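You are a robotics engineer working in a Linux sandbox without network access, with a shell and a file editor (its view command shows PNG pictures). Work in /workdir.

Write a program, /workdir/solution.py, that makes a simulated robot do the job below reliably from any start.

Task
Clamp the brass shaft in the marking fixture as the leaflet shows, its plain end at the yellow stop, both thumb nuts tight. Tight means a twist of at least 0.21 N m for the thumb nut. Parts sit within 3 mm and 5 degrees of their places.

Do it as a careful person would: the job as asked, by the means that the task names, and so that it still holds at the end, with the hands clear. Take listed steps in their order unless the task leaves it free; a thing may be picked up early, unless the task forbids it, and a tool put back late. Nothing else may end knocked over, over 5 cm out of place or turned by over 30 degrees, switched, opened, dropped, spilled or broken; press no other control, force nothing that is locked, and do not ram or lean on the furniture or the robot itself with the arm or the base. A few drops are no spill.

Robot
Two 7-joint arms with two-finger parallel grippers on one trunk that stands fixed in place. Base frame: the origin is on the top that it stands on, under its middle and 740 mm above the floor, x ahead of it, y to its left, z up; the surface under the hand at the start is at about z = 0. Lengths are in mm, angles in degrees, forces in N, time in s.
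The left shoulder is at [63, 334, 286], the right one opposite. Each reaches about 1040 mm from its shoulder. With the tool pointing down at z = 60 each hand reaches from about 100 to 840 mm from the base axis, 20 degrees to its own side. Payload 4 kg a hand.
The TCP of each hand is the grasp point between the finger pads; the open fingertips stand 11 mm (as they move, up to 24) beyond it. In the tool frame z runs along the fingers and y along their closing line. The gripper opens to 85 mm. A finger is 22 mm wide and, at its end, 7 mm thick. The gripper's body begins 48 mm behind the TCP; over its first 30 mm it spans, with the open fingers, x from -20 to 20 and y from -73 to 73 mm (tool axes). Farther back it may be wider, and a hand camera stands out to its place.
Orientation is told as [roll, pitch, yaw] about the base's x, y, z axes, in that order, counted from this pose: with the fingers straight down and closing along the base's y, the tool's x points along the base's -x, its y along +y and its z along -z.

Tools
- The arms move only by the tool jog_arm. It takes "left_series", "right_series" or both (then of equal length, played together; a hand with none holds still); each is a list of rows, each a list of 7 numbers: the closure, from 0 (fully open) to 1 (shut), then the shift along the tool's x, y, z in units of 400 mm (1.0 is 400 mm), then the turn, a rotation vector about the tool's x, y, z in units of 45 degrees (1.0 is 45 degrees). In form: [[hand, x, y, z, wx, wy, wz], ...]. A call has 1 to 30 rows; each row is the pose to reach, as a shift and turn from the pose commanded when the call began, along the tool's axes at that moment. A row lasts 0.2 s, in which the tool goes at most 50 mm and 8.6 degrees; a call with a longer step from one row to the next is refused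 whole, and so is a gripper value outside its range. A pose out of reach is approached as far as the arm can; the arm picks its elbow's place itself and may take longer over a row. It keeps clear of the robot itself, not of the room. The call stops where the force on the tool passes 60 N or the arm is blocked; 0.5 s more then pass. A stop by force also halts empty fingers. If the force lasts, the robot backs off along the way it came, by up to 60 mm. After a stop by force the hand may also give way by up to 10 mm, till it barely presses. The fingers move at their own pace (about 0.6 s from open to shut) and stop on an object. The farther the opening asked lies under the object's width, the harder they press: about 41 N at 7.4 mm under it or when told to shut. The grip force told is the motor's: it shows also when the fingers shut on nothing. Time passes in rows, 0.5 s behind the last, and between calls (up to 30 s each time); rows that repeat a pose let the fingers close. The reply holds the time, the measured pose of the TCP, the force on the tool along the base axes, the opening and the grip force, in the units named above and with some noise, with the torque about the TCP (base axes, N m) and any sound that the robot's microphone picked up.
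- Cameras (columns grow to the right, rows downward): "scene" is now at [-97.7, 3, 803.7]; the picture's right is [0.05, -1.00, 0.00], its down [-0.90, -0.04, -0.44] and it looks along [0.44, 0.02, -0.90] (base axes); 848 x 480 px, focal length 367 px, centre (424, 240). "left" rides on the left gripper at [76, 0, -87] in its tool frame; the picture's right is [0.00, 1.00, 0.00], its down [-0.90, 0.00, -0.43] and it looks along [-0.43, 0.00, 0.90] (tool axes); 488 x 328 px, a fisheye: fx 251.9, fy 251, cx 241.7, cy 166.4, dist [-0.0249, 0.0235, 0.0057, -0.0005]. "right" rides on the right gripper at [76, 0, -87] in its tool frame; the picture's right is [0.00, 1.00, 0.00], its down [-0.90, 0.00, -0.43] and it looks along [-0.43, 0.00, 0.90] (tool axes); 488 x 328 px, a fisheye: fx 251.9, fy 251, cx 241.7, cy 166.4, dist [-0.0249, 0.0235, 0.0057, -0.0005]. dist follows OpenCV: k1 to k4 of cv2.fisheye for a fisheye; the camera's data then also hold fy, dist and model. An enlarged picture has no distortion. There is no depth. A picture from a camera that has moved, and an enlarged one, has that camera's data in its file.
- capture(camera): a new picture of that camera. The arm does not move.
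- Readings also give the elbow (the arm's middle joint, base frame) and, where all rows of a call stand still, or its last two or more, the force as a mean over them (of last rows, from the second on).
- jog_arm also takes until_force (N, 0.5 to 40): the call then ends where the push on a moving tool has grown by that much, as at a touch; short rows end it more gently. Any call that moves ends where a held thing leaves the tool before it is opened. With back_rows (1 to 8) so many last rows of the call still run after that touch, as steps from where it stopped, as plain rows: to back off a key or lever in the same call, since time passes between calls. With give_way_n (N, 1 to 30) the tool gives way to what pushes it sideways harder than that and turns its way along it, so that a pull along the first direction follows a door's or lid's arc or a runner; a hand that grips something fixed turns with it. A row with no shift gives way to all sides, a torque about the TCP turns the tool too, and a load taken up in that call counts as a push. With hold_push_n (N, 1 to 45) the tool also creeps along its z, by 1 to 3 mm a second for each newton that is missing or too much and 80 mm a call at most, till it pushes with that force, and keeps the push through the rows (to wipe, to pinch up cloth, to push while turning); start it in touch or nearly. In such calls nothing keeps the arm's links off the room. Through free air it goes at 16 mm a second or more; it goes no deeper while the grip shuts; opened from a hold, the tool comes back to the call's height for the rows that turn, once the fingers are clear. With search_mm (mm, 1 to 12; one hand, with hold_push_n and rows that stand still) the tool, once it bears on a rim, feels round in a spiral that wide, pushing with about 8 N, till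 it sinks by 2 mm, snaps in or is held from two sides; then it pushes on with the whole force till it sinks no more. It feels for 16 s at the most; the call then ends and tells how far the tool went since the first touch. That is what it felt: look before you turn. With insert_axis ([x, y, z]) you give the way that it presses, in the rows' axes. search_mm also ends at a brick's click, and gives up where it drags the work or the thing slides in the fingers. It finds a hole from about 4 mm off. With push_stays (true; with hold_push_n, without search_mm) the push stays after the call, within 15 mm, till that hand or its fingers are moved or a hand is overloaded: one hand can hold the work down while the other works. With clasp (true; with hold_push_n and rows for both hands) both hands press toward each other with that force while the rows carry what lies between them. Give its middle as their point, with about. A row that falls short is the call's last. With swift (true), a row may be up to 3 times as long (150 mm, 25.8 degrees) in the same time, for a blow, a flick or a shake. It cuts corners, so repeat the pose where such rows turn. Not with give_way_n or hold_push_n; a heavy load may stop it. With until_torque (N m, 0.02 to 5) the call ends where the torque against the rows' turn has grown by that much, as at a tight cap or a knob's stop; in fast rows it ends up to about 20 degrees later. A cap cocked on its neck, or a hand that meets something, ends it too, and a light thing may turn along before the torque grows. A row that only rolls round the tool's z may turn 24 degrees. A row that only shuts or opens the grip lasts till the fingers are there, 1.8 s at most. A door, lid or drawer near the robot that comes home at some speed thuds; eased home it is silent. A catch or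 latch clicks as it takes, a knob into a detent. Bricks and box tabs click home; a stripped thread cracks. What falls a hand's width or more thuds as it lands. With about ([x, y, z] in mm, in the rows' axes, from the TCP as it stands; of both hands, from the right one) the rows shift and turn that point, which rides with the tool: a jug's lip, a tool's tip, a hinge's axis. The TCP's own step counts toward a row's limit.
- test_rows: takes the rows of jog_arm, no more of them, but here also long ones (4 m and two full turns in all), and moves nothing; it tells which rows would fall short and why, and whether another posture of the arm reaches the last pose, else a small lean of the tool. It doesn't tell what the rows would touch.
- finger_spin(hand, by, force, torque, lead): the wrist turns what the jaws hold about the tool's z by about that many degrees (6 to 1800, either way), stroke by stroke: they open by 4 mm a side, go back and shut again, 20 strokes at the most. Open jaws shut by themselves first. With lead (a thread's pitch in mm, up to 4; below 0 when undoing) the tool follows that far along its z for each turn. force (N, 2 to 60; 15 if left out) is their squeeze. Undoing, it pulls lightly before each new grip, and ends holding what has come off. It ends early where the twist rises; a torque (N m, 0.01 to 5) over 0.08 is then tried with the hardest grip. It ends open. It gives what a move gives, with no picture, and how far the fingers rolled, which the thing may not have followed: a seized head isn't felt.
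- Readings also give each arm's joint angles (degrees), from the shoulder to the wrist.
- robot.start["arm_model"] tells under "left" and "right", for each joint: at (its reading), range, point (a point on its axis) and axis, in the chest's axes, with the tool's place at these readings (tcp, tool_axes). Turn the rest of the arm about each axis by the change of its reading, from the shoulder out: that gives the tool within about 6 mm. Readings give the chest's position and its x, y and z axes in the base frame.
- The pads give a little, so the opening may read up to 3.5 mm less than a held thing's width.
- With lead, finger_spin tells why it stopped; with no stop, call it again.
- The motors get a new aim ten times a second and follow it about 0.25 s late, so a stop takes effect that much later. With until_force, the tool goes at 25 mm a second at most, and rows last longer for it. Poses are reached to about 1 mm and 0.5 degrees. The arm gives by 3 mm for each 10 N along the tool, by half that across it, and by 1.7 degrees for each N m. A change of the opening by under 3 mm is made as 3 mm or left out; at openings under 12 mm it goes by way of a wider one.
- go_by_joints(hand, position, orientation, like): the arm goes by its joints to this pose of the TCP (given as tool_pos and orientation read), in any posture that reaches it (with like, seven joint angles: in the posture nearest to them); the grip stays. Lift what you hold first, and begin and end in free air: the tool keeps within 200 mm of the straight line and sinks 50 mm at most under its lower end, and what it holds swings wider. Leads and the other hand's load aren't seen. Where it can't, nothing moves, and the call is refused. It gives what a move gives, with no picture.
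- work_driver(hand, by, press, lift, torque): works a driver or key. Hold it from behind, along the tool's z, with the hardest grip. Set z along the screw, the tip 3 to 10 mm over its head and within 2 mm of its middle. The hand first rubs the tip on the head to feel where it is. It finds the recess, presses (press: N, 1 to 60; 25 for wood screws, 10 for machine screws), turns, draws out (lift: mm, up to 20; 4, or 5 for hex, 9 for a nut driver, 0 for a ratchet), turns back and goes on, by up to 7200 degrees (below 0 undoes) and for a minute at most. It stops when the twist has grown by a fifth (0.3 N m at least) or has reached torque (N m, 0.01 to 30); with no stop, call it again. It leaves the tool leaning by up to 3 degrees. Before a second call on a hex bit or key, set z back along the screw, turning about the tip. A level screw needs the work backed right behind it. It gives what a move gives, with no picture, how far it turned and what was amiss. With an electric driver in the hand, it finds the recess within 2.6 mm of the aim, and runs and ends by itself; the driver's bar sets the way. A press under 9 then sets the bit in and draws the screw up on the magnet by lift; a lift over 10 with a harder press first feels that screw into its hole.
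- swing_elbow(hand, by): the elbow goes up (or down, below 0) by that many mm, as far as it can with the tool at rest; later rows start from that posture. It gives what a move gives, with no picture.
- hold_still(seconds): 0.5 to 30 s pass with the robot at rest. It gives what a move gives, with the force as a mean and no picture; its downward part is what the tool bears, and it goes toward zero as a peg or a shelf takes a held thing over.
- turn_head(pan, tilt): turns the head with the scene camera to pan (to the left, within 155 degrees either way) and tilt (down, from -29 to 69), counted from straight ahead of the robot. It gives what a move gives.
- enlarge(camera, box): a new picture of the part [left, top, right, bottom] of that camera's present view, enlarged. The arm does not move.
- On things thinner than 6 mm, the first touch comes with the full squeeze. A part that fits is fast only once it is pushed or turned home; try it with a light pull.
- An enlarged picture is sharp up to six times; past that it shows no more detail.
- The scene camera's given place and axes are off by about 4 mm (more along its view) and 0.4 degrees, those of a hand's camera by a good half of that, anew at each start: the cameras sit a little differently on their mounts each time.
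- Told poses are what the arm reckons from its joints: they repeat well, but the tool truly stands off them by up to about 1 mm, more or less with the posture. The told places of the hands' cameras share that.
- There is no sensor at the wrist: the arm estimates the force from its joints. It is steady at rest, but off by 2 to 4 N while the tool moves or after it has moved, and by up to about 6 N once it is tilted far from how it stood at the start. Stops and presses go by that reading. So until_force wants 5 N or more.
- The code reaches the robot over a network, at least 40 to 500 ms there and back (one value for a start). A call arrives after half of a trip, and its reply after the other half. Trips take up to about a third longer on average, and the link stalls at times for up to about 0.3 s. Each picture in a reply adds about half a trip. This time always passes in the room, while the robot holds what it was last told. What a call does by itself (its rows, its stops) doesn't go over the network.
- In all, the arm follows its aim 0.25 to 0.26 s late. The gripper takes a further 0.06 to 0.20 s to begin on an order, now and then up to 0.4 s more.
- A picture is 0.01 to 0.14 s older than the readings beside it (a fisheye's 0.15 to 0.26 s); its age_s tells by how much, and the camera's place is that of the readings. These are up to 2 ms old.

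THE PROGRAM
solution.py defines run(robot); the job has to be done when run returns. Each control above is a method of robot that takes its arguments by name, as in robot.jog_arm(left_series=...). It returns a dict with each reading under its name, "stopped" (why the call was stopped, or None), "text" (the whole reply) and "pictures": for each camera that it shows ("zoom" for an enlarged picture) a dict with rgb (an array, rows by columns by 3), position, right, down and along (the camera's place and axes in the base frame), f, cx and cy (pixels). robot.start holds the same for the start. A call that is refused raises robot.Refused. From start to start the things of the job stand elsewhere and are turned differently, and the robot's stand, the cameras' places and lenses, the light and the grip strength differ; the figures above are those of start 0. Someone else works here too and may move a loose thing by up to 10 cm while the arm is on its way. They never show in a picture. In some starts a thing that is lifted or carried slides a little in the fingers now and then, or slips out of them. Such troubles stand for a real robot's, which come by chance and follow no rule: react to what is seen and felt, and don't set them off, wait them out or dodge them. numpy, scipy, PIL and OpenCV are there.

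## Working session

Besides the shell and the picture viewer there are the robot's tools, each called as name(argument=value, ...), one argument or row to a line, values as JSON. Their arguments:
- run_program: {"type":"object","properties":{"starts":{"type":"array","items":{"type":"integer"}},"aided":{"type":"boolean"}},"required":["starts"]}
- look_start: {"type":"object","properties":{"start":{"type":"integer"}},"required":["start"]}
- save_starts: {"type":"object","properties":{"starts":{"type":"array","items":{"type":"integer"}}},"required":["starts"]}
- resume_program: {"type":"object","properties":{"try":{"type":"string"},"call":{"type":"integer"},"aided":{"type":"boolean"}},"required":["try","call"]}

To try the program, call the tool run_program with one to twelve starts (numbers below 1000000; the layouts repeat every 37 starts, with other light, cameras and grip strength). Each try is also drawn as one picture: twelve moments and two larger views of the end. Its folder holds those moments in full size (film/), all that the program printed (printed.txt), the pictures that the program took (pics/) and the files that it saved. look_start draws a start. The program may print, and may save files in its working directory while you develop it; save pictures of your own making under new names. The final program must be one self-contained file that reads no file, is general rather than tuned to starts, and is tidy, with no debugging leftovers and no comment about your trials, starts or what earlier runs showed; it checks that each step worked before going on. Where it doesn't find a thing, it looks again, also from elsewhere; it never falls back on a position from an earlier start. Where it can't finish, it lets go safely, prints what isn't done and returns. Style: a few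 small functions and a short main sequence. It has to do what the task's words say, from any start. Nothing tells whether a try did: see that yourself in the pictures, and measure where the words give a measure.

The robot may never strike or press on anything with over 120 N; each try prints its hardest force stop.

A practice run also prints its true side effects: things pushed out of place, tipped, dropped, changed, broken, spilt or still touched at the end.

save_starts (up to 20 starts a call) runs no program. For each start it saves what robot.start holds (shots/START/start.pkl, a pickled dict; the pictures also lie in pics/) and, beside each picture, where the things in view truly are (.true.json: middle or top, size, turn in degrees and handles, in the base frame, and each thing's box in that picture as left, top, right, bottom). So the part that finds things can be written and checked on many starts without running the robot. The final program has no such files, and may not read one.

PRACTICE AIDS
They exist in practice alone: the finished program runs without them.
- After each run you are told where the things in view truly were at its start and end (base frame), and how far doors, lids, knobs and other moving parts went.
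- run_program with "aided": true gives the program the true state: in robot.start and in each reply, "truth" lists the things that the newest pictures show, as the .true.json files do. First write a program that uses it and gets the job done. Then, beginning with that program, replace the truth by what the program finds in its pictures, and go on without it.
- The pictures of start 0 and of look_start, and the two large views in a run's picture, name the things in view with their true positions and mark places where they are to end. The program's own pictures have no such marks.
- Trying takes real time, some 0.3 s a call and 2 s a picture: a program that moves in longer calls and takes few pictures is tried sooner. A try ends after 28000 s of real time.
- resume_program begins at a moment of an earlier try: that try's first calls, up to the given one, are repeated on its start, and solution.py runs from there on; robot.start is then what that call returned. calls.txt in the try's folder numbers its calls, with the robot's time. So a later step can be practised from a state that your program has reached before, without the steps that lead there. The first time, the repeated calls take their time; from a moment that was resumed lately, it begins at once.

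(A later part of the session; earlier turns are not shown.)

```bash
cd /workdir; cut -c1-260 runs/033_start23/log.txt
```

```text
left shut 1269.5 [309.0, -254.9, 108.7] [-0.6, 0.5, -60.1] F [1.0, 2.0, -2.1] T [-0.28, 0.23, 0.08] w 41.6 g 0.1 0.0 18.3 q7 -175.0 None []
left open 1271.6 [309.0, -254.9, 108.7] [-0.6, 0.5, -60.1] F [1.0, 2.1, -2.0] T [-0.29, 0.23, 0.12] w 41.6 g 0.0 85.1 0.0 q7 -175.0 None []
spin 0.45 1336.2 [308.8, -255.4, 109.5] [0.1, 0.1, -60.0] F [-0.8, -0.8, -3.3] T [0.11, 0.04, 0.12] w 41.2 g 0.0 85.1 0.1 q7 -175.5 None ['fingers rolled: 720.0', 'strokes: 5']
down 1337.2 [308.8, -255.5, 108.5] [0.1, 0.2, -60.0] F [-0.6, -0.6, -3.5] T [0.09, 0.09, 0.2] w 41.2 g 0.1 85.1 0.0 q7 -174.6 None []
spin 0.45 1369.8 [309.7, -255.2, 110.4] [0.6, -0.3, 0.5] F [1.2, -0.5, -3.9] T [-0.05, 0.25, 0.17] w 42.1 g 0.1 85.1 0.1 q7 -132.3 None ['fingers rolled: 300.0', 'strokes: 3']
down 1370.8 [309.7, -255.1, 108.9] [0.6, -0.2, 0.5] F [0.9, -0.2, -3.7] T [-0.14, 0.25, 0.26] w 42.1 g 0.1 85.1 0.1 q7 -132.0 None []
spin 0.35 1406.0 [309.3, -255.2, 110.8] [0.7, -0.6, 61.3] F [-2.6, -1.0, -1.4] T [0.03, -0.38, 0.12] w 42.1 g 0.0 85.1 0.1 q7 -89.1 None ['fingers rolled: 300.0', 'strokes: 3']
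down 1407.0 [309.0, -255.3, 108.8] [0.7, -0.6, 61.3] F [-2.3, -0.2, -0.3] T [-0.01, -0.29, 0.13] w 42.1 g 0.1 85.1 0.0 q7 -88.6 None []
spin 0.28 1420.2 [308.3, -255.7, 109.1] [0.5, -0.1, 31.9] F [-0.9, -0.5, -3.6] T [-0.05, -0.09, 0.25] w 42.1 g 0.0 85.1 0.0 q7 -111.2 the twist at the wrist rose to the torque asked for ['fingers rolled: 22.0', 'strokes: 2']
down 1421.2 [308.4, -255.7, 109.1] [0.5, -0.1, 31.9] F [-1.0, -0.5, -3.7] T [-0.03, -0.1, 0.25] w 42.1 g 0.1 85.1 0.1 q7 -111.2 None []
spin 0.24 1447.8 [308.7, -255.4, 110.0] [-0.1, -0.5, 91.8] F [2.2, -0.1, -3.5] T [0.01, 0.48, 0.16] w 41.6 g 0.1 85.1 0.1 q7 -60.7 the twist at the wrist rose to the torque asked for ['fingers rolled: 102.0', 'strokes: 4']
down 1448.8 [308.9, -255.8, 108.9] [-0.1, -0.4, 91.8] F [1.7, -0.5, -3.2] T [0.07, 0.3, 0.14] w 41.6 g 0.2 85.1 0.0 q7 -60.4 None []
back 1451.2 [308.6, -255.6, 109.0] [-0.5, -0.1, 151.9] F [0.4, 0.0, -2.1] T [-0.11, 0.13, 0.08] w 41.6 g 0.0 85.1 0.0 q7 -15.2 None []
shut 1452.7 [308.7, -255.4, 109.0] [-0.5, -0.1, 151.9] F [0.9, 0.6, -1.5] T [-0.11, 0.2, 0.16] w 27.1 g 21.6 85.1 0.1 q7 -15.4 None []
rest 1454.6 [308.7, -255.4, 109.1] [-0.5, -0.1, 152.0] F [1.0, 0.6, -1.1] T [-0.11, 0.22, 0.19] w 27.1 g 22.3 85.1 0.1 q7 -15.3 None []
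-0 1455.8 [308.8, -255.4, 109.0] [-0.4, -0.2, 155.8] F [1.3, 0.9, -2.9] T [-0.16, 0.21, -0.06] w 27.1 g 22.1 85.1 0.0 q7 -12.4 None []
-1 1457.0 [308.7, -255.3, 109.0] [-0.4, -0.2, 159.4] F [1.0, 1.1, -2.5] T [-0.18, 0.28, -0.22] w 27.1 g 21.9 85.1 0.0 q7 -9.5 None []
-2 1458.2 [308.9, -255.4, 108.9] [-0.3, -0.2, 163.5] F [1.4, 0.2, -2.7] T [0.01, 0.29, -0.11] w 27.6 g 21.5 85.1 0.0 q7 -6.4 None []
-3 1459.5 [308.7, -255.4, 108.9] [-0.3, 0.2, 167.5] F [1.6, 1.0, -2.5] T [-0.12, 0.3, -0.19] w 28.1 g 21.6 85.1 0.0 q7 -2.3 None []
-4 1460.7 [308.5, -255.3, 108.8] [-0.2, 0.1, 171.6] F [-0.2, 1.0, -3.0] T [-0.24, 0.1, 0.03] w 28.1 g 21.7 85.1 0.0 q7 0.8 None []
-5 1461.9 [308.5, -255.5, 108.7] [-0.6, -0.1, 175.5] F [-0.3, -0.7, -3.0] T [-0.06, 0.17, 0.11] w 28.1 g 21.9 85.1 0.2 q7 4.8 None []
-6 1463.1 [308.8, -255.5, 108.6] [-0.4, -0.1, 180.0] F [0.6, -2.1, -2.8] T [0.26, 0.27, 0.12] w 27.6 g 22.1 85.1 0.0 q7 8.1 None []
-7 1464.3 [308.7, -255.5, 108.6] [-0.3, -0.1, -175.9] F [-0.2, -2.3, -3.3] T [0.19, 0.12, 0.08] w 27.1 g 21.5 85.1 0.1 q7 11.1 None []
-8 1465.5 [308.7, -255.4, 108.6] [-0.2, 0.4, -172.6] F [0.4, -0.5, -3.0] T [0.03, 0.17, 0.0] w 27.1 g 21.6 85.1 0.0 q7 13.4 None []
-9 1466.8 [308.9, -255.5, 108.6] [-0.4, 0.1, -168.5] F [0.3, 1.5, -2.6] T [-0.12, 0.18, -0.1] w 27.1 g 21.6 85.1 0.0 q7 17.3 None []
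-10 1468.2 [308.8, -255.5, 108.5] [-0.4, 0.1, -164.4] F [0.5, 0.3, -2.9] T [0.03, 0.29, 0.03] w 27.6 g 21.5 85.1 0.0 q7 20.5 None []
-11 1469.3 [308.8, -255.5, 108.4] [-0.3, 0.0, -160.3] F [0.6, -0.5, -2.8] T [0.03, 0.2, -0.16] w 28.1 g 21.8 85.1 0.1 q7 23.6 None []
```

```bash
cd /workdir; wc -l src/*.py; cat dev/build.sh; cat src/a_geom.py src/e_hand.py src/f_arm.py
```

```text
   75 src/a_geom.py
  109 src/b_shape.py
  216 src/c_view.py
  221 src/d_things.py
   67 src/e_hand.py
  210 src/f_arm.py
  174 src/g_bench.py
  219 src/h_plan.py
  116 src/i_look.py
  157 src/j_work.py
   35 src/z_main.py
 1599 total
#!/bin/bash
cd /workdir; cat src/[a-y]_*.py $1 > solution.py; python3 -m py_compile solution.py && wc -l solution.py
import collections
import contextlib
import functools
import itertools

import cv2
import numpy as np
from scipy.optimize import least_squares
from scipy.spatial import ConvexHull
from scipy.spatial.transform import Rotation

# ---------------------------------------------------------------- poses (4 x 4; mm, degrees)

X, Y, Z = np.eye(3)


def unit(v):
    return v / (np.linalg.norm(v, axis=-1, keepdims=True) + 1e-12)


def pose(at=(0, 0, 0), turn=(0, 0, 0)):
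    """The pose with this origin and this rotation vector."""
    T = np.eye(4)
    T[:3, :3] = cv2.Rodrigues(np.radians(np.asarray(turn, float)))[0]
    T[:3, 3] = at
    return T


def frame(at, y, z):
    """The pose with this origin and z axis whose y axis is nearest to the given one."""
    z = unit(np.asarray(z, float))
    x = unit(np.cross(y, z))
    T = pose(at)
    T[:3, :3] = np.column_stack([x, np.cross(z, x), z])
    return T


def raised(T, by):
    return pose(Z * by) @ T


def inv(T):
    out = np.eye(4)
    out[:3, :3] = T[:3, :3].T
    out[:3, 3] = -T[:3, 3] @ T[:3, :3]
    return out


def apply(T, points):
    return np.asarray(points, float) @ T[:3, :3].T + T[:3, 3]


def turn_of(T):
    return Rotation.from_matrix(T[:3, :3]).as_rotvec(degrees=True)


def turns(A, B):
    """The angles by which poses are turned against each other."""
    return np.degrees(np.arccos(np.clip((np.sum(A[..., :3, :3] * B[..., :3, :3], axis=(-1, -2)) - 1) / 2, -1, 1)))


def angle(a, b):
    return np.degrees(np.arccos(np.clip(unit(a) @ unit(b), -1, 1)))


def dist(a, b):
    return np.linalg.norm(np.subtract(a, b), axis=-1)


def steps(a, b, gap):
    """Evenly spread values or points between a and b, the ends left out."""
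    n = max(1, round(float(np.linalg.norm(np.subtract(b, a))) / gap))
    return np.linspace(a, b, 2 * n + 1)[1::2]


# ---------------------------------------------------------------- the robot's shape

WRIST = 310         # from the TCP back to the wrist joint
CAMERA = frame([76, 0, -87], [-0.903, 0, -0.429], [-0.429, 0, 0.903])      # in the tool frame
TRUNK = Shape(20).rod([0, 0, 0], [0, 0, 65], 53).box([-40, -29, 0], [74, 29, 122]).solid(
    [(x + dx, y, z) for x, z in ((5, 122), (-70, 480)) for dx in (-30, 18) for y in (-20, 20)])
STAND = Shape(20).rod([0, 0, 0], [0, 0, 345], 53).box([-64, -42, 0], [0, 42, 85])


def fingertip(opening):
    """How far the fingertips stand beyond the TCP."""
    return np.sqrt(57.15 ** 2 - (opening / 2 - 4.7) ** 2) - 32.5


@functools.cache
def fingers(opening):
    shape, y, z = Shape(), opening / 2, fingertip(opening)
    for s in (-1, 1):
        shape.box([-11, s * y, z - 37.5], [11, s * (y + 7), z])
        shape.box([-7.5, s * (y + 7), z - 42], [7.5, s * (y + 13.5), z - 7])
    return shape


def pad_shape(opening):
    """The two finger pads, exactly enough to gauge a camera on them."""
    shape, y, z = Shape(1), opening / 2 + 0.1, fingertip(opening)
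    corner = [(6 + 5 * np.cos(a), z - 5 + 5 * np.sin(a)) for a in np.radians(range(0, 91, 15))]
    for s in (-1, 1):
        shape.prism([(-11, z - 37.5), (11, z - 37.5)] + corner + [(-x, h) for x, h in corner[::-1]], sorted((s * y, s * (y + 6.6))), 0)
        shape.edge(steps([11, s * (y + 1.6), z - 37.5], [11, s * (y + 1.6), z - 5], 1), Z, X, X, 0)
        shape.box([-13, s * (y + 1.6), z - 60], [9, s * (y + 14), z - 20])
    return shape


@functools.cache
def palm(opening):
    """The hand from the fingers' joints up to the wrist."""
    shape, y, z = Shape(gap=20), opening / 2, fingertip(opening)
    knuckle = (y + 24, z - 53)
    links = [((y + 8, z - 45), knuckle, 14), (knuckle, (62, -72 - opening / 4), 14), ((y + 7, z - 60), (12.7, -80), 19)]
    for s, (a, b, half) in itertools.product((-1, 1), links):
        shape.solid([(x, s * (p[0] + dy), p[1] + dz) for p in (a, b) for x in (-half, half)
                     for dy, dz in ((-7.5, 0), (7.5, 0), (0, -7.5), (0, 7.5))])
    shape.solid([(x, s * dy, dz) for x in (-19, 19) for s in (-1, 1) for dy, dz in ((20, -48), (42, -84), (38, -104))])
    shape.solid([(x, dy, dz) for dy in (-13, 13) for x, dz in ((64, -95), (87, -85), (98, -107), (75, -118), (38, -126))])
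    shape.box([-54, -13, -122], [-30, 13, -84]).box([33, -46, -171], [79, 46, -137])
    return shape.rod([0, 0, -200], [0, 0, -102], 38)


@functools.cache
def hand(shut, wide):
    """The hand's convex pieces as it moves between two openings, and how much to thicken each for safety."""
    pieces = np.concatenate([fingers(shut).pieces[:, :12], fingers(wide).pieces[:, :12]], axis=1)
    wrist = Shape(50).rod([0, 0, -WRIST - 45], [0, 0, -200], 46)
    pieces = np.vstack([pieces, palm(wide).pieces, wrist.pieces])
    return pieces, np.r_[np.zeros(4), np.full(6, 1.0), np.full(len(pieces) - 10, 4.0)]


def beads(capsules, count=7):
    """Capsules as rows of balls: x, y, z, radius."""
    return np.vstack([np.column_stack([np.linspace(a, b, count), np.full(count, r)]) for a, b, r in capsules])


def gap_between(balls, others):
    return (dist(balls[:, None, :3], others[:, :3]) - balls[:, None, 3] - others[:, 3]).min()


# ---------------------------------------------------------------- the arms

PITCH, TORQUE = 1.25, 0.3       # the nuts' thread, and their twist in N m with a margin over the 0.21 asked for


class Trouble(Exception):
    """A step did not go as planned."""


def stride(A, B):
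    return max(dist(A[:3, 3], B[:3, 3]) / 44, turns(A, B) / 7.5)


def line(A, B, step=44.0):
    """Poses from A (left out) straight to B, each a row's length at most from the one before."""
    turn, count = turn_of(inv(A) @ B), int(max(stride(A, B), dist(A[:3, 3], B[:3, 3]) / step)) + 1
    return [pose((B[:3, 3] - A[:3, 3]) * t) @ A @ pose(turn=turn * t) for t in np.arange(1, count + 1) / count]


class Linkage:
    """The model of one arm. Angles and poses may come in stacks."""

    def __init__(self, model, chest):
        self.zero, self.range = np.array(model["at"]), np.array(model["range"])
        self.points, self.axes = np.array(model["point"]) + chest, unit(np.array(model["axis"]))
        self.tool = frame(model["tcp"] + chest, *np.array(model["tool_axes"])[1:])
        self.foot = self.points[0] * [1, 1, 0]

    def chain(self, q):
        """The tool's pose and the joints' points and axes at these angles."""
        turns = Rotation.from_rotvec((self.axes * (q - self.zero)[..., None]).reshape(-1, 3), degrees=True)
        T, points, axes = np.tile(np.eye(4), (*q.shape[:-1], 1, 1)), [], []
        for turn, point, axis in zip(np.moveaxis(turns.as_matrix().reshape(*q.shape, 3, 3), -3, 0), self.points, self.axes):
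            points.append(T[..., :3, :3] @ point + T[..., :3, 3])
            axes.append(T[..., :3, :3] @ axis)
            T[..., :3, :3] = T[..., :3, :3] @ turn
            T[..., :3, 3] = points[-1] - T[..., :3, :3] @ point
        return T @ self.tool, np.stack(points, axis=-2), np.stack(axes, axis=-2)

    def toward(self, q, goal, lift=0.0):
        """One least step of the joints to the goal, raising the elbow a little if asked; and the miss before it."""
        T, points, axes = self.chain(q)
        Jt = np.concatenate([np.cross(axes, T[..., None, :3, 3] - points) / 300, axes], axis=-1)
        J = Jt.swapaxes(-1, -2)
        turn = Rotation.from_matrix(goal[..., :3, :3] @ T[..., :3, :3].swapaxes(-1, -2)).as_rotvec()
        miss = np.concatenate([(goal - T)[..., :3, 3] / 300, turn], axis=-1)[..., None]
        up = lift * np.cross(axes, points[..., 3:4, :] - points)[..., 2:] / 300 * (np.arange(7) < 3)[:, None]
        change = (up + Jt @ np.linalg.solve(J @ Jt + 1e-4 * np.eye(6), miss - J @ up))[..., 0]
        return q + np.degrees(change) / np.maximum(1, np.abs(change).max(axis=-1, keepdims=True) / 0.7), dist(miss[..., 0], 0) * 300

    def spare(self, q):
        """How far the angles are from the nearest limit, in shares of the least that a planned pose must have."""
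        room = np.minimum(q - self.range[:, 0], self.range[:, 1] - q) / [10, 10, 10, 2, 10, 6, 15]
        return np.minimum(room.min(axis=-1), (q[..., 3] - 8) / 28)

    def posture(self, T):
        """The angles, elbow up, at which the tool has this pose, and their spare (0 if it is out of reach)."""
        x, y, _ = np.moveaxis(T[..., :3, 3] - WRIST * T[..., :3, 2] - self.foot, -1, 0)
        bearing, heading = np.degrees(np.arctan2(y, x)), np.degrees(np.arctan2(T[..., 0, 1], -T[..., 1, 1]))
        q = np.tile([0, 25, 0, 95, 0, 60, 0.0], (*T.shape[:-2], 1))
        q[..., 0], q[..., 6] = bearing * self.axes[0, 2], ((heading - bearing + 180) % 360 - 180) * self.axes[6, 2]
        for lift in [0] * 3 + [0.5] * 4 + [0] * 2:
            q, miss = self.toward(q, T, lift)
        return q, self.spare(q) * (miss < 1.5)

    def track(self, q, path):
        """The postures in which the arm would follow the path, or None if it can't."""
        postures, bound = [], [0, 1, 0, 1, 1, 1, 1]     # the arm keeps the other two in their ranges by swinging its elbow
        least = min(0.25, self.spare(q * bound) - 0.15)
        for goal in path:
            for _ in range(3):
                q, miss = self.toward(q, goal)
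            if miss > 3 or self.spare(q * bound) < least:
                return None
            postures.append(q)
        return postures

    def polar(self, T, q):
        """A tool pose as the wrist's radius and bearing from the stand, the TCP's height, a lean (two angles) and a roll."""
        x, y, _ = apply(T, -WRIST * Z) - self.foot
        bearing = np.degrees(np.arctan2(y, x))
        T = pose(turn=-bearing * Z) @ T
        lean = unit(np.cross(-Z, T[:3, 2])) * angle(-Z, T[:3, 2])
        across = pose(turn=-lean) @ T[:, 0]
        roll = np.degrees(np.arctan2(across[1], across[0]))
        return np.array([np.hypot(x, y), bearing, T[2, 3], *lean[:2], roll + 360 * round((q[6] * self.axes[6, 2] - roll) / 360)])

    def from_polar(self, c):
        T = pose(self.foot, c[1] * Z) @ pose(c[0] * X, [c[3], c[4], 0]) @ pose(turn=c[5] * Z) @ pose(-WRIST * Z, 180 * X)
        return raised(T, c[2] - T[2, 3])

    def arc(self, a, b):
        """Poses from one polar pose (left out) round the stand to another."""
        rough = [self.from_polar(c) for c in np.linspace(a, b, 7)]
        count = int(6.2 * max(map(stride, rough, rough[1:]))) + 1
        return [self.from_polar(c) for c in np.linspace(a, b, count + 1)[1:]]

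    def limbs(self, q):
        """Balls that fill the upper arm, the forearm and the hand."""
        T, p, _ = self.chain(q)
        return beads([(p[1], p[3], 52), (p[3], p[5], 48), (p[5], apply(T, [0, 0, -110]), 44), (apply(T, [70, 0, -120]), T[:3, 3], 40)])


class Arm(Linkage):
    """One arm with its latest readings and its plain moves."""

    def __init__(self, robot, side):
        super().__init__(robot.start["arm_model"][side], np.array(robot.start["chest position"]))
        self.robot, self.side, self.opening, self.mount = robot, side, 85, np.eye(4)
        self.parking = self.from_polar([250, 66 * np.sign(self.foot[1]), 330, 0, 0, 0])
        self.parked = self.limbs(self.posture(self.parking)[0])
        self.parked = np.vstack([self.parked, self.parked - [0, 0, 110, 0]])       # the other arm needs room to rise, too
        self.note(robot.start)

    def note(self, reply):
        self.T, self.angles = pose(reply[self.side + "_tool_pos"]), list(reply[self.side + "_orientation"])
        self.T[:3, :3] = Rotation.from_euler("xyz", self.angles, degrees=True).as_matrix() * [-1, 1, -1]
        self.q, self.width = np.array(reply[self.side + "_joint angles"]), reply[self.side + "_grip_width"]
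        self.force = np.array(reply[self.side + "_ft_force"])
        return reply

    def in_the_way(self):
        """The arm's shapes with their poses, as they hide things from a camera."""
        p, opening = self.chain(self.q)[1], round(self.width)
        limbs = Shape(100).rod(p[1], p[3], 62).rod(p[3], p[5], 55)
        return [(STAND, pose(self.foot)), (limbs, np.eye(4)), (palm(opening), self.T), (fingers(opening), self.T)]

    def picture(self, point, radius):
        """An enlarged picture of what lies within the radius of the point."""
        lens, way = self.robot.start["pictures"][self.side], apply(inv(self.T @ CAMERA), point)
        middle = [lens["cx"], lens["cy"]] + lens["f"] * unit(way[:2]) * np.radians(angle(way, Z))
        side = int(np.clip(2 * lens["f"] * np.arctan2(radius, dist(way, 0)), 82, 300))
        low = np.clip(middle - side / 2, 0, np.array(np.shape(lens["rgb"])[1::-1]) - side).astype(int)
        return self.robot.enlarge(camera=self.side, box=[*low.tolist(), *(low + side).tolist()])["pictures"]["zoom"]

    def series(self, path):
        """The poses as the rows of one call."""
        rows, turn = [], 0 * Z
        for D in inv(self.T) @ np.array(path):
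            turn = min((turn_of(D) - whole * unit(turn_of(D)) for whole in (0, 360)), key=lambda v: dist(v, turn))
            rows.append([1 - self.opening / 85, *(D[:3, 3] / 400).tolist(), *(turn / 45).tolist()])
        return {self.side + "_series": rows}

    def can_follow(self, path):
        return "fall short" not in self.robot.test_rows(**self.series(path[::-(len(path) // 30 + 1)][::-1]))["text"]

    def jog(self, path, **options):
        """Follows the poses, one a row; gives why it was stopped, or None."""
        for i in range(0, len(path), 30):
            stopped = self.note(self.robot.jog_arm(**self.series(path[i:i + 30]), **options))["stopped"]
            if stopped:
                return stopped
        return None

    def go(self, path):
        stopped = self.jog(path)
        if stopped or stride(self.T, path[-1]) > 0.3:
            raise Trouble(f"the {self.side} arm did not arrive ({stopped})")

    def settle(self, goal):
        """Goes straight to the goal and takes out what error is left."""
        for _ in range(4):
            if dist(goal[:2, 3], self.T[:2, 3]) > 0.3 or stride(self.T, goal) > 0.07:
                self.go(line(self.T, goal))

    def touch(self, way, step):
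        """Goes this way, in steps of this length, until it touches something; gives how far it fell short."""
        goal = pose(way) @ self.T
        self.jog(line(self.T, goal, step), until_force=6)
        return (goal - self.T)[:3, 3] @ unit(way)

    def lower(self, height, step=2.0):
        return self.touch(Z * (height - self.T[2, 3]), step)

    def feel(self):
        """Feels round for the hole on whose rim the held thing bears, and pushes it in."""
        self.jog([self.T] * 2, hold_push_n=8, search_mm=4, insert_axis=(-self.T[2, :3]).tolist())

    def lift(self, by, step=15.0):
        self.go(line(self.T, raised(self.T, by), step))

    def rise(self, height):
        """Goes straight up to this height, or as far as it can."""
        if self.T[2, 3] < height:
            self.jog(line(self.T, raised(self.T, height - self.T[2, 3]), 25))

    def set_opening(self, opening):
        if opening != self.opening:
            self.opening = opening
            self.jog([self.T])

    def spin(self, by):
        """Turns a nut, stroke by stroke, by this angle at the most; gives why it stopped."""
        reply = self.note(self.robot.finger_spin(hand=self.side, by=by, lead=PITCH * np.sign(by).item(), torque=TORQUE if by > 0 else 3 * TORQUE))
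        self.opening = round(self.width)
        return reply["stopped"] or ""

    def rest(self):
        self.note(self.robot.hold_still(seconds=0.5))

    def raise_elbow(self):
        """Brings the elbow back over the line from shoulder to wrist, from which long moves make it stray."""
        best, spare = self.posture(self.T)
        if not spare or self.chain(best)[1][3, 2] - self.chain(self.q)[1][3, 2] > 8:
            self.note(self.robot.swing_elbow(hand=self.side, by=400))
        if spare and abs(best[1]) < 15 and abs(self.q[2] - best[2]) > 25:
            with contextlib.suppress(self.robot.Refused):
                self.note(self.robot.go_by_joints(hand=self.side, position=self.T[:3, 3].tolist(), orientation=self.angles, like=best.tolist()))
```

```bash
cd /workdir; cat src/g_bench.py src/h_plan.py
```

```text
# ---------------------------------------------------------------- the bench as it is known

WAYS = np.vstack([Z] + [[np.cos(up) * np.cos(a), np.cos(up) * np.sin(a), np.sin(up)]
                        for up, gap in zip(np.radians(range(0, 90, 15)), (5, 15, 15, 15, 30, 30)) for a in np.radians(range(0, 360, gap))])
TABLE = Shape().box([-3000, -3000, -30], [3000, 3000, -PLATE_HEIGHT])
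TOPS = 4.0          # a gap over a top is as good as one this many times as wide beside a thing


class Room:
    """Things as they bar the way from above: each reaches down to the table."""

    def __init__(self, things):
        normals = [shape.solids[0][:, :3] @ T[:3, :3].T for shape, T in things if shape in (PLATE, LEAFLET)]
        ways = np.vstack([WAYS] + normals)
        self.ways = np.float32(ways[ways[:, 2] > -0.001].T)
        self.ways[:, 0] *= TOPS
        self.far = np.vstack([(np.float32(apply(T, shape.pieces)) @ self.ways).max(axis=1) for shape, T in things])

    def gaps(self, pieces, pads=0.0, shifts=np.zeros((1, 3))):
        """The least gap between the things and these convex pieces, thickened by pads, for each of the shifts."""
        near = (np.float32(pieces) @ self.ways).min(axis=1) - np.float32(np.outer(pads, dist(self.ways.T, 0)))
        apart = (near[:, None] - self.far).reshape(-1, near.shape[1])
        moved = np.float32(shifts) @ self.ways
        apart = apart[(apart + moved.min(axis=0)).max(axis=1) < 20]
        return (apart + moved[:, None]).max(axis=2, initial=-1e3).min(axis=1, initial=20)


class Part:
    """A part as it was last seen, from where and how finely; seat is its place in the fixture once it is there."""

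    def __init__(self, kind, T, score, view):
        self.kind, self.seat = kind, None
        self.note(T, score, view)

    def note(self, T, score, view):
        self.T, self.score, self.eye, self.grain = T, score, view.eye, view.grain(T[:3, 3])

    @property
    def middle(self):
        return apply(self.T, self.kind.shape.middle)

    @property
    def thing(self):
        return self.kind.shape, self.T

    @property
    def seen_closely(self):
        return dist(self.eye, self.middle) < 280

    def like(self, other):
        return self.kind.colour == other.kind.colour or {self.kind.colour, other.kind.colour} == {"grey", "black"}

    def behind(self, other):
        """Whether the other part would have hidden this one in its picture."""
        return other.kind.shape.hides(apply(inv(other.T), [self.middle]), apply(inv(other.T), self.eye), -1.0)[0]

    def under(self, other, T=None):
        """Whether the other part is in the way of lifting this one, or of lowering it to the pose T."""
        return Room([other.thing]).gaps(apply(self.T if T is None else T, self.kind.shape.pieces), -3.0)[0] < 0


class Bench:
    """Where the plate, the leaflet and the parts are."""

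    def __init__(self, view):
        self.plate, self.mat = find_plate(view), find_mat(view)
        self.leaflet = find_leaflet(view, self.plate, self.mat)
        self.parts, self.last_view = [], view

    def things(self, but=()):
        return [(TRUNK, np.eye(4)), (LEAFLET, self.leaflet), (PLATE, self.plate), (TRAYS, self.plate)] + [
            part.thing for part in self.parts if part not in but]

    def loose(self):
        return [part for part in self.parts if part.seat is None]

    def ground(self, places):
        """The height of the plate, a tray or the mat at these places."""
        at = apply(inv(self.plate), places)[..., None, :2]
        inside = ((at > FLOORS[:, 0, :2]) & (at < FLOORS[:, 1, :2])).all(axis=-1)
        return self.plate[2, 3] + np.where(inside, FLOORS[:, 1, 2], -PLATE_HEIGHT).max(axis=-1)

    def rested(self, view, kind, T):
        """The pose level in a seat or on the ground, if the picture, which tells little of depth, bears that out as well."""
        R = kind.levelled(T, 300)
        corners, sight = apply(R, kind.shape.pieces), R[:3, 3] - view.T[:3, 3]
        ground = self.ground(corners if R is T else apply(R, kind.shape.middle))
        gap = (corners[..., 2] - ground).min()
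        if kind.shape.pins and R[2, 2] > 0.999 and ground.max() > 10 and gap < -5:      # its pins are in holes
            gap += 10
        gap = next(((R - seat)[2, 3] for seat in self.plate @ kind.seats if kind.misfit(R, seat) < 2.5), gap)
        R = fit([view], kind.shape, pose(-sight * gap / sight[2]) @ R, [2, 2, 0.3, 0.05, 0.05, 3], (2, 1, 0.5))
        if gap < (3.5 if kind in (WASHER, NUT) else -7) or gap < 7 and agreement(view, kind.shape, R) > agreement(view, kind.shape, T) - 0.07:
            return R
        return kind.levelled(T, 100)

    def lacking(self):
        """The kinds of which not all parts have been seen clearly."""
        return [kind for kind in KINDS if sum(p.kind is kind and (p.score >= SURE or p.seat is not None) for p in self.parts) < len(kind.seats)]

    def covered(self, part):
        return any(part.under(other) for other in self.parts if other is not part)

    def doubts(self, part):
        """Whether the part is unclear, is one too many, seems to lie under another or may be in a seat."""
        extra = sum(other.kind is part.kind for other in self.parts) > len(part.kind.seats)
        seated = any(part.kind.misfit(part.T, self.plate @ seat) < 3 for seat in part.kind.seats)
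        return part.score < SURE or extra or seated or self.covered(part)

    def follow_plate(self, view, doubt=6):
        """Takes the plate's pose from a close picture, since the arm's own error changes with its posture."""
        view.things = view.robot + [part.thing for part in self.parts]
        plate = fit([view], PLATE, slid(view, PLATE, self.plate, doubt), [2, 2, 1, 0.1, 0.1, 1], (2, 2, 1, 1, 0.5, 0.5))
        if agreement(view, PLATE, plate) < 0.42:
            return False
        self.plate = frame(plate[:3, 3], plate[:3, 1], Z)
        for part in self.parts:
            if part.seat is not None:
                part.T = self.plate @ part.seat
        return True

    def fixed(self):
        return self.things(but=self.parts)[:3] + [part.thing for part in self.parts if part.seat is not None]

    def filled(self, seat):
        return any(part.seat is seat for part in self.parts)

    def review(self, view, part):
        """Takes the part's pose and score from this picture, if it shows the part well enough."""
        kind, shape = part.kind, part.kind.shape
        view.things = view.robot + self.fixed() + [p.thing for p in self.loose() if p.score > SURE and not p.like(part)]
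        share = view.share(shape, part.T)
        if share > 0.6 and view.grain(part.middle) < max(0.7, part.grain):
            fits = [fit([view], shape, part.T @ flip, [5, 5, 5, 4, 4, 10], (5, 4, 3, 2, 1, 1, 0.5)) for flip in kind.flips]
            T = max(fits, key=lambda T: belief(view, kind, T))
            nearer = part.eye == self.last_view.eye and dist(view.eye[:2], part.eye[:2]) < 30
            if nearer and part.score and dist(apply(T, shape.middle), part.middle) < 6:
                T = fit([view, self.last_view], shape, T, [3, 3, 3, 3, 3, 5], (2, 1, 0.5, 0.5))
            score = belief(view, kind, T)
            if score > LIKELY or share > 0.85:
                part.note(self.rested(view, kind, T), score, view)

    def spot(self, view, kinds, point=0 * Z, radius=np.inf):
        """Checks the known parts against the picture, searches it round the point for these kinds and keeps the likeliest."""
        for colour, z, low, high in (("black", 4, (0, 94), (66, 121)), ("grey", 18, (25, 38), (50, 62))):
            pixels = np.argwhere(view.colours[colour])          # the plate's flanges and printed rings look like parts
            at = np.abs(apply(inv(self.plate), view.on_level(pixels[:, ::-1], z)))[:, :2]
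            view.colours[colour][tuple(pixels[((at >= low) & (at < high)).all(axis=1)].T)] = 0.5

        def wanted(places):
            near = dist(places, view.eye) < min(1.4 * view.f, 2.4 * view.eye[2])
            return near & on_mat(self.mat, places, 10) & (dist(places[:, :2], point[:2]) < radius)
        guesses = [Part(kind, self.plate @ seat, 0, view) for kind in kinds for seat in kind.seats if not self.filled(seat)]
        for part in self.loose() + guesses:
            self.review(view, part)
        kinds = [kind for kind in KINDS if kind in kinds or any(p.kind is kind and p.eye == view.eye and p.score < SURE for p in self.loose())]
        view.things, self.last_view = view.robot + self.fixed(), view
        found = [Part(kind, self.rested(view, kind, T), score - 0.02, view) for kind in kinds if not all(map(self.filled, kind.seats))
                 for score, T in search(view, kind, self.ground, wanted) if score > LIKELY]
        walls = Room([thing for thing in view.things if thing[0] in (TRUNK, STAND, LEAFLET)])
        found = [part for part in found if walls.gaps(apply(part.T, part.kind.shape.pieces), -4.0)[0] > 0]
        parts, self.parts = self.parts + found + [part for part in guesses if part.score > SURE], []
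        for part in sorted(parts, key=lambda p: (p.seat is None, -p.score)):
            rivals, seats = sum(p.kind is part.kind for p in self.parts), part.kind.seats
            spare = all(map(self.filled, seats)) or rivals >= len(seats) + 2 * (part.score > SURE)
            double = any(part.like(other) and (part.behind(other) or other.behind(part)) for other in self.loose())
            if part.seat is not None or part.score > LIKELY and not spare and not double:
                self.parts.append(part)
        for part in self.loose():
            for seat in part.kind.seats:
                if part.seen_closely and part.kind is not NUT and not self.filled(seat) and part.kind.misfit(part.T, self.plate @ seat) < 0.8:
                    part.seat, part.T = seat, self.plate @ seat


# ---------------------------------------------------------------- planning a move

Grip = collections.namedtuple("Grip", "width T shifts costs")       # hand poses of one attitude, in the part's frame
Move = collections.namedtuple("Move", "cost arm part width start grasp goal seat")
TOO_HARD = 11.5     # a cost
HIGH, LOW = 110, 45         # heights over a grip from which the part is looked at


@functools.cache
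def grips(kind):
    """All ways to take a part of this kind; they cost less the more the pads cover and the nearer to its middle."""
    found = []
    for axis, width, low, high in kind.faces:
        patch = np.array(list(itertools.product(*(steps(a, b, dist(low, high) / 16) for a, b in zip(low, high)))))
        centre, fine = patch.mean(axis=0), dist(low, high) / 10
        for side, a in itertools.product((1, -1) if kind.alike else (1,), np.arange(0, 360, 7.5)):
            T = frame(centre, side * axis, apply(pose(turn=axis * a), X if axis is Z else -Z))
            x, _, z = apply(inv(T), patch).T
            across = np.arange(0, x.max() + 8, 1 if kind is VEE and axis is X else 3)
            dx, dz = (g.reshape(-1, 1) for g in np.meshgrid(np.r_[across, -across[1:]], np.arange(z.min() + 2, z.max() + 9, min(fine, 3))))
            inset = np.minimum(11 - np.abs(x - dx), np.minimum(dz - z, z - dz + 37.5))
            cover = np.clip(inset / 5, 0, 1)
            good = inset.max(axis=1) > 2.5
            off = dist(cover[good] @ patch / cover[good].sum(axis=1, keepdims=True), centre)
            shifts = dx[good] * T[:3, 0] + (dz[good] - fingertip(width)) * T[:3, 2]
            found.append(Grip(width, T, shifts, off / 20 + np.abs(dx[good, 0]) / 30 - 0.8 * np.log(cover[good].sum(axis=1) / min(len(patch), 120))))
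    return found


def square(kind):
    """The grips that have the hand's axis on the part's own, so that a roll of the wrist spins it."""
    grip = next(grip for grip in grips(kind) if grip.T[2, 2] < -0.999)
    centred = dist(grip.shifts[:, :2], 0) < 0.1
    return [grip._replace(shifts=grip.shifts[centred], costs=grip.costs[centred])]


class Planner:
    """Chooses the arm, the grip and the place for the next move. After a failure, whim varies its choice."""

    def __init__(self, bench, arms):
        self.bench, self.arms, self.whim = bench, arms, np.zeros((3, 3))

    def room(self, but=()):
        return Room([(TABLE, self.bench.plate)] + [(STAND, pose(arm.foot)) for arm in self.arms] + self.bench.things(but))

    def ease(self, arm, tools, margin=1.0):
        """For each tool pose, a cost that grows as it leans or nears the arm's limits, and the arm's angles there."""
        lean, cant = np.degrees(np.arccos(np.clip(-tools[..., 2, 2], -1, 1))), np.degrees(np.arcsin(np.clip(np.abs(tools[..., 2, 1]), 0, 1)))
        cost, q, fair = np.full(lean.shape, np.inf), np.zeros((*lean.shape, 7)), (lean < 63) & (cant < 31)
        if fair.any():
            q[fair], spare = arm.posture(tools[fair])
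            above = raised(tools[fair], HIGH)
            spare = np.minimum(spare, 2.5 * arm.spare(arm.toward(arm.toward(q[fair], above)[0], above)[0]))
            whim = 1 + np.sin(np.sum(tools[fair][:, :3, :3] * self.whim, axis=(1, 2))) + (self.whim[0, 0] * arm.foot[1] > 0)
            cost[fair] = np.where(spare > margin, 0.8 / np.clip(spare, 0.5, 4) + (q[fair][:, 6] / 220) ** 2 + whim * self.whim.any(), np.inf)
        return cost + (lean / 42) ** 2 + (cant / 12) ** 2, q

    @staticmethod
    def forearm_clear(arm, q, room, margin):
        balls = arm.limbs(q)[7:15]
        return room.gaps(balls[:, None, :3], balls[:, 3] + margin)[0] > 0

    def limbs_clear(self, arm, q, room):
        other = next(other for other in self.arms if other is not arm)
        return gap_between(arm.limbs(q), other.parked) > 15 and self.forearm_clear(arm, q, room, 12)

    def route(self, arm, goal, held):
        """A clear path to the goal: straight up, round the stand and straight down; at worst a high one that strains a joint."""
        room, (pieces, pads) = self.room([held.part] if held else ()), hand(arm.opening, arm.opening)
        if held:
            load = apply(inv(held.grasp), held.part.kind.shape.pieces)
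            pieces, pads = np.vstack([pieces, load]), np.r_[pads, np.zeros(len(load))]
        ends = (arm.T, arm.q), (goal, arm.posture(goal)[0])
        a, b = (arm.polar(*end) for end in ends)

        def margin(*tools):
            return min(10, *(dist(T[:2, 3], end[:2, 3]) / 6 - 1 for T in tools for end in (arm.T, goal)))
        upright, strained = [arm.polar(frame(T[:3, 3], T[:3, 1], -Z), q) for T, q in ends], []
        for vias, height in itertools.product([[], upright] + [[[r, c[1], 0, 0, 0, c[5]] for c in (a, b)] for r in (340, 270)],
                                              (0, 120, 160, 210, 270, 330)):
            stops = [a, *(np.r_[c[:2], max(c[2], height, min(a[2], b[2])), c[3:]] for c in (a, *vias, b)), b]
            legs = [arm.arc(*two) for two in itertools.pairwise(stops)]
            path, across = sum(legs, []), slice(len(legs[0]) - 1, 1 - len(legs[-1]) or None)
            if all(room.gaps(np.hstack([apply(A, pieces), apply(B, pieces)]) - 6 * Z, pads + margin(A, B))[0] > 0
                   for A, B in itertools.pairwise(path[across])):
                postures = arm.track(arm.q, path)
                if postures and all(self.forearm_clear(arm, q, room, 2) for q in postures[across]) and arm.can_follow(path):
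                    return path
                if height > 200 and not postures:
                    strained.append(path)
        for path in filter(arm.can_follow, strained):
            return path
        raise Trouble(f"the {arm.side} arm found no clear path")

    def viewpoints(self, arms, point, away):
        """Arms with clear poses, easy ones first and each unlike those before, whose cameras face the point from this far."""
        room, (pieces, pads) = self.room(), hand(85, 85)
        tools = np.array([pose(point, Z * a) @ pose(turn=Y * (180 + lean)) @ pose(-apply(CAMERA, Z * away))
                          for a in range(0, 360, 15) for lean in range(-45, 46, 15)])
        costs, q = map(np.array, zip(*(self.ease(arm, tools) for arm in arms)))
        while np.isfinite(costs).any():
            i, k = np.unravel_index(costs.argmin(), costs.shape)
            costs[i, k] = np.inf
            if room.gaps(apply(tools[k], pieces), pads + 15)[0] > 0 and self.limbs_clear(arms[i], q[i, k], room):
                yield arms[i], tools[k]
                costs += 4 * np.exp(-(turns(tools, tools[k]) / 70) ** 2)

    def opening(self, move, T):
        """How far the fingers may open round the part at this pose."""
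        room = self.room([move.part])
        for opening in (move.width + 16, move.width + 10, move.width + 6):
            pieces, pads = hand(move.width, opening)
            gaps = room.gaps(apply(T @ move.grasp, pieces), pads)[0]
            if gaps > 3:
                break
        return opening

    def holds(self, arm, room, grip, poses, ease, q, limit, margin):
        """For each of the grip's shifts, the least cost of holding the part at one of the poses, and that pose's number."""
        table = np.full((len(poses), len(grip.shifts)), np.inf)
        for i in np.argsort(ease)[:24]:
            if ease[i] < limit and self.limbs_clear(arm, q[i], room):
                pieces, pads = hand(grip.width, grip.width + 6)
                gaps = room.gaps(apply(poses[i] @ grip.T, pieces), pads, grip.shifts @ poses[i, :3, :3].T)
                table[i] = ease[i] + np.where(gaps > 2.6 * margin - 2, 2 / np.maximum(gaps, 0.6), np.inf)
        return table.min(axis=0), table.argmin(axis=0)

    def best(self, part, goals, extra, choice, arms, room, starts):
        """The cheapest move of the part from one of the starts (none if it is in the hand) to one of the goals, or None."""
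        options, attitudes, margin = [], np.array([grip.T for grip in choice])[:, None], 1.0 if len(starts) else 0.5
        for arm in arms:
            take, at_start = self.ease(arm, starts @ attitudes)
            take += np.minimum(turns(starts @ attitudes, arm.T) / 60, 0.4) + min(dist(part.middle[:2], arm.T[:2, 3]) / 80, 0.8)
            usable = np.flatnonzero(np.isfinite(take.min(axis=1)) if len(starts) else [True])
            put, at_goal = self.ease(arm, goals @ attitudes[usable], margin)
            put += np.minimum(turns(goals @ attitudes[usable], arm.T) / 30, 1.5) * (not len(starts))
            for i, ease, q in zip(usable, put + extra, at_goal):
                ends = [(goals, ease, q), (starts, take[i], at_start[i])][:1 + bool(len(starts))]
                options.append((choice[i].costs.min() + sum(end[1].min() for end in ends), arm, choice[i], ends))
        move, limit = None, TOO_HARD + 6 * self.whim.any()
        for bound, arm, grip, ends in sorted(options, key=lambda option: option[0]):
            if bound < limit:
                costs, which = zip(*(self.holds(arm, room, grip, *end, end[1].min() + limit - bound, margin) for end in ends))
                total = grip.costs + sum(costs)
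                if total.min() < limit:
                    k, limit = total.argmin(), total.min()
                    move = Move(limit, arm, part, grip.width, ends[-1][0][which[-1][k]], pose(grip.shifts[k]) @ grip.T, goals[which[0][k]], None)
        return move

    def to_seat(self, part, seat, but=(), held=None):
        """The best move of the part to the seat; held is the move by which it came into the hand, if it is there."""
        kind, goal = part.kind, self.bench.plate @ pose(part.kind.offset) @ seat
        if any(part.under(other, T) for other in self.bench.parts if other is not part and other not in but
               for T in [goal] + [part.T] * (held is None) if other.seat is None or T is not goal):
            return None
        move = self.best(part, kind.twins(goal), 0, *self.ways(part, held, square if kind is NUT else grips, but))
        return move and move._replace(seat=seat)

    def aside(self, part, held=None):
        """The best move of the part to a free spot on the mat, as nearly upright as can be."""
        kind = part.kind
        if held is None and self.bench.covered(part):
            return None
        rests = [(T, 0.07 * (kind.tilt(rest) - kind.tilt(part.T))) for rest in kind.rests
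                 if round(rest[2, 2], 3) in (-1, 0, 1) for T in kind.twins(rest)[::12]]
        options = [(pose(spot + Z * self.bench.ground(spot), Z * a) @ T, cost + far)
                   for spot, far in self.spots(part) for T, cost in rests for a in range(0, 360, 30)]
        if not options:
            return None
        goals, costs = map(np.array, zip(*options))
        lying = (np.abs(goals[:, 2, 2]) < 0.5) & (kind is not SHAFT)
        costs[lying] += self.righting(part, goals[lying])
        return self.best(part, goals, costs, *self.ways(part, held, grips))

    def righting(self, part, poses):
        """For each pose in which the part lies, how hard it then is to take with the hand leaning half way to its top."""
        room, (pieces, pads) = self.room([part]), hand(40, 56)
        tools = np.array([frame(apply(T, part.kind.shape.middle) + 30 * (Z + T[:3, 2]), side * np.cross(Z, T[:3, 2]), -Z - 1.3 * T[:3, 2])
                          for T in poses for side in (1, -1)]).reshape(-1, 4, 4)
        costs = np.min([self.ease(arm, tools)[0] for arm in self.arms], axis=0)
        costs[[room.gaps(apply(T, pieces), pads)[0] < 5 for T in tools]] = np.inf
        return np.minimum(costs.reshape(-1, 2).min(axis=1, initial=9) - 2, 3)

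    def ways(self, part, held, choose, but=()):
        room = self.room([part, *but])
        if held is None:
            return choose(part.kind), self.arms, room, part.kind.twins(part.T)
        return [Grip(held.width, held.grasp, np.zeros((1, 3)), np.zeros(1))], [held.arm], room, np.zeros((0, 4, 4))

    def spots(self, part):
        """A few free places on the mat, with their costs, from which an arm can well take the part to the plate."""
        grid = np.array(list(itertools.product(range(100, 560, 20), range(-600, 600, 20), [0])))
        middle, room = self.bench.plate[:3, 3], Room(self.bench.things([part]))
        handy = np.any([(np.abs(dist(grid, arm.foot) - 465) < 175) & (abs(dist(middle, arm.foot) - 490) < 190) for arm in self.arms], axis=0)
        grid = grid[handy & on_mat(self.bench.mat, grid, 60)]
        wide, narrow = (room.gaps(np.zeros((1, 1, 3)), part.kind.shape.size + margin, grid) > 0 for margin in (70, 30))
        costs = np.where(wide, 0, np.where(narrow, 0.7, np.inf)) + (dist(grid, middle) + dist(grid, part.T[:3, 3])) / 1000
        found = []
        while len(found) < 4 and np.isfinite(costs).any():
            found.append((grid[costs.argmin()], costs.min()))
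            costs[dist(grid, found[-1][0]) < 130] = np.inf
        return found

    def next_move(self, kind, seat):
        """The move that fills the seat, or else one that makes room or brings a part into a better position for it."""
        loose = self.bench.loose()
        parts, target = [part for part in loose if part.kind is kind], (self.bench.plate @ seat)[:3, 3]
        moves = [self.to_seat(part, seat) for part in parts]
        for part in parts * (not any(moves)):
            def away(other):
                return min(dist(other.T[:3, 3], place) for place in (target, part.T[:3, 3])) - other.kind.shape.size
            near = sorted((other for other in self.bench.parts if other is not part and other in loose and away(other) < 90), key=away)
            blocker = next((other for i, other in enumerate(near) if self.to_seat(part, seat, near[:i + 1])), None)
            moves.append(blocker and self.aside(blocker) or self.aside(part) or next(filter(None, map(self.aside, near)), None))
        if not any(moves):
            raise Trouble(f"no way was found to bring the {kind.name} to its place")
        return min(filter(None, moves), key=lambda move: move.cost + 10 * max(0, SURE - move.part.score))
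```

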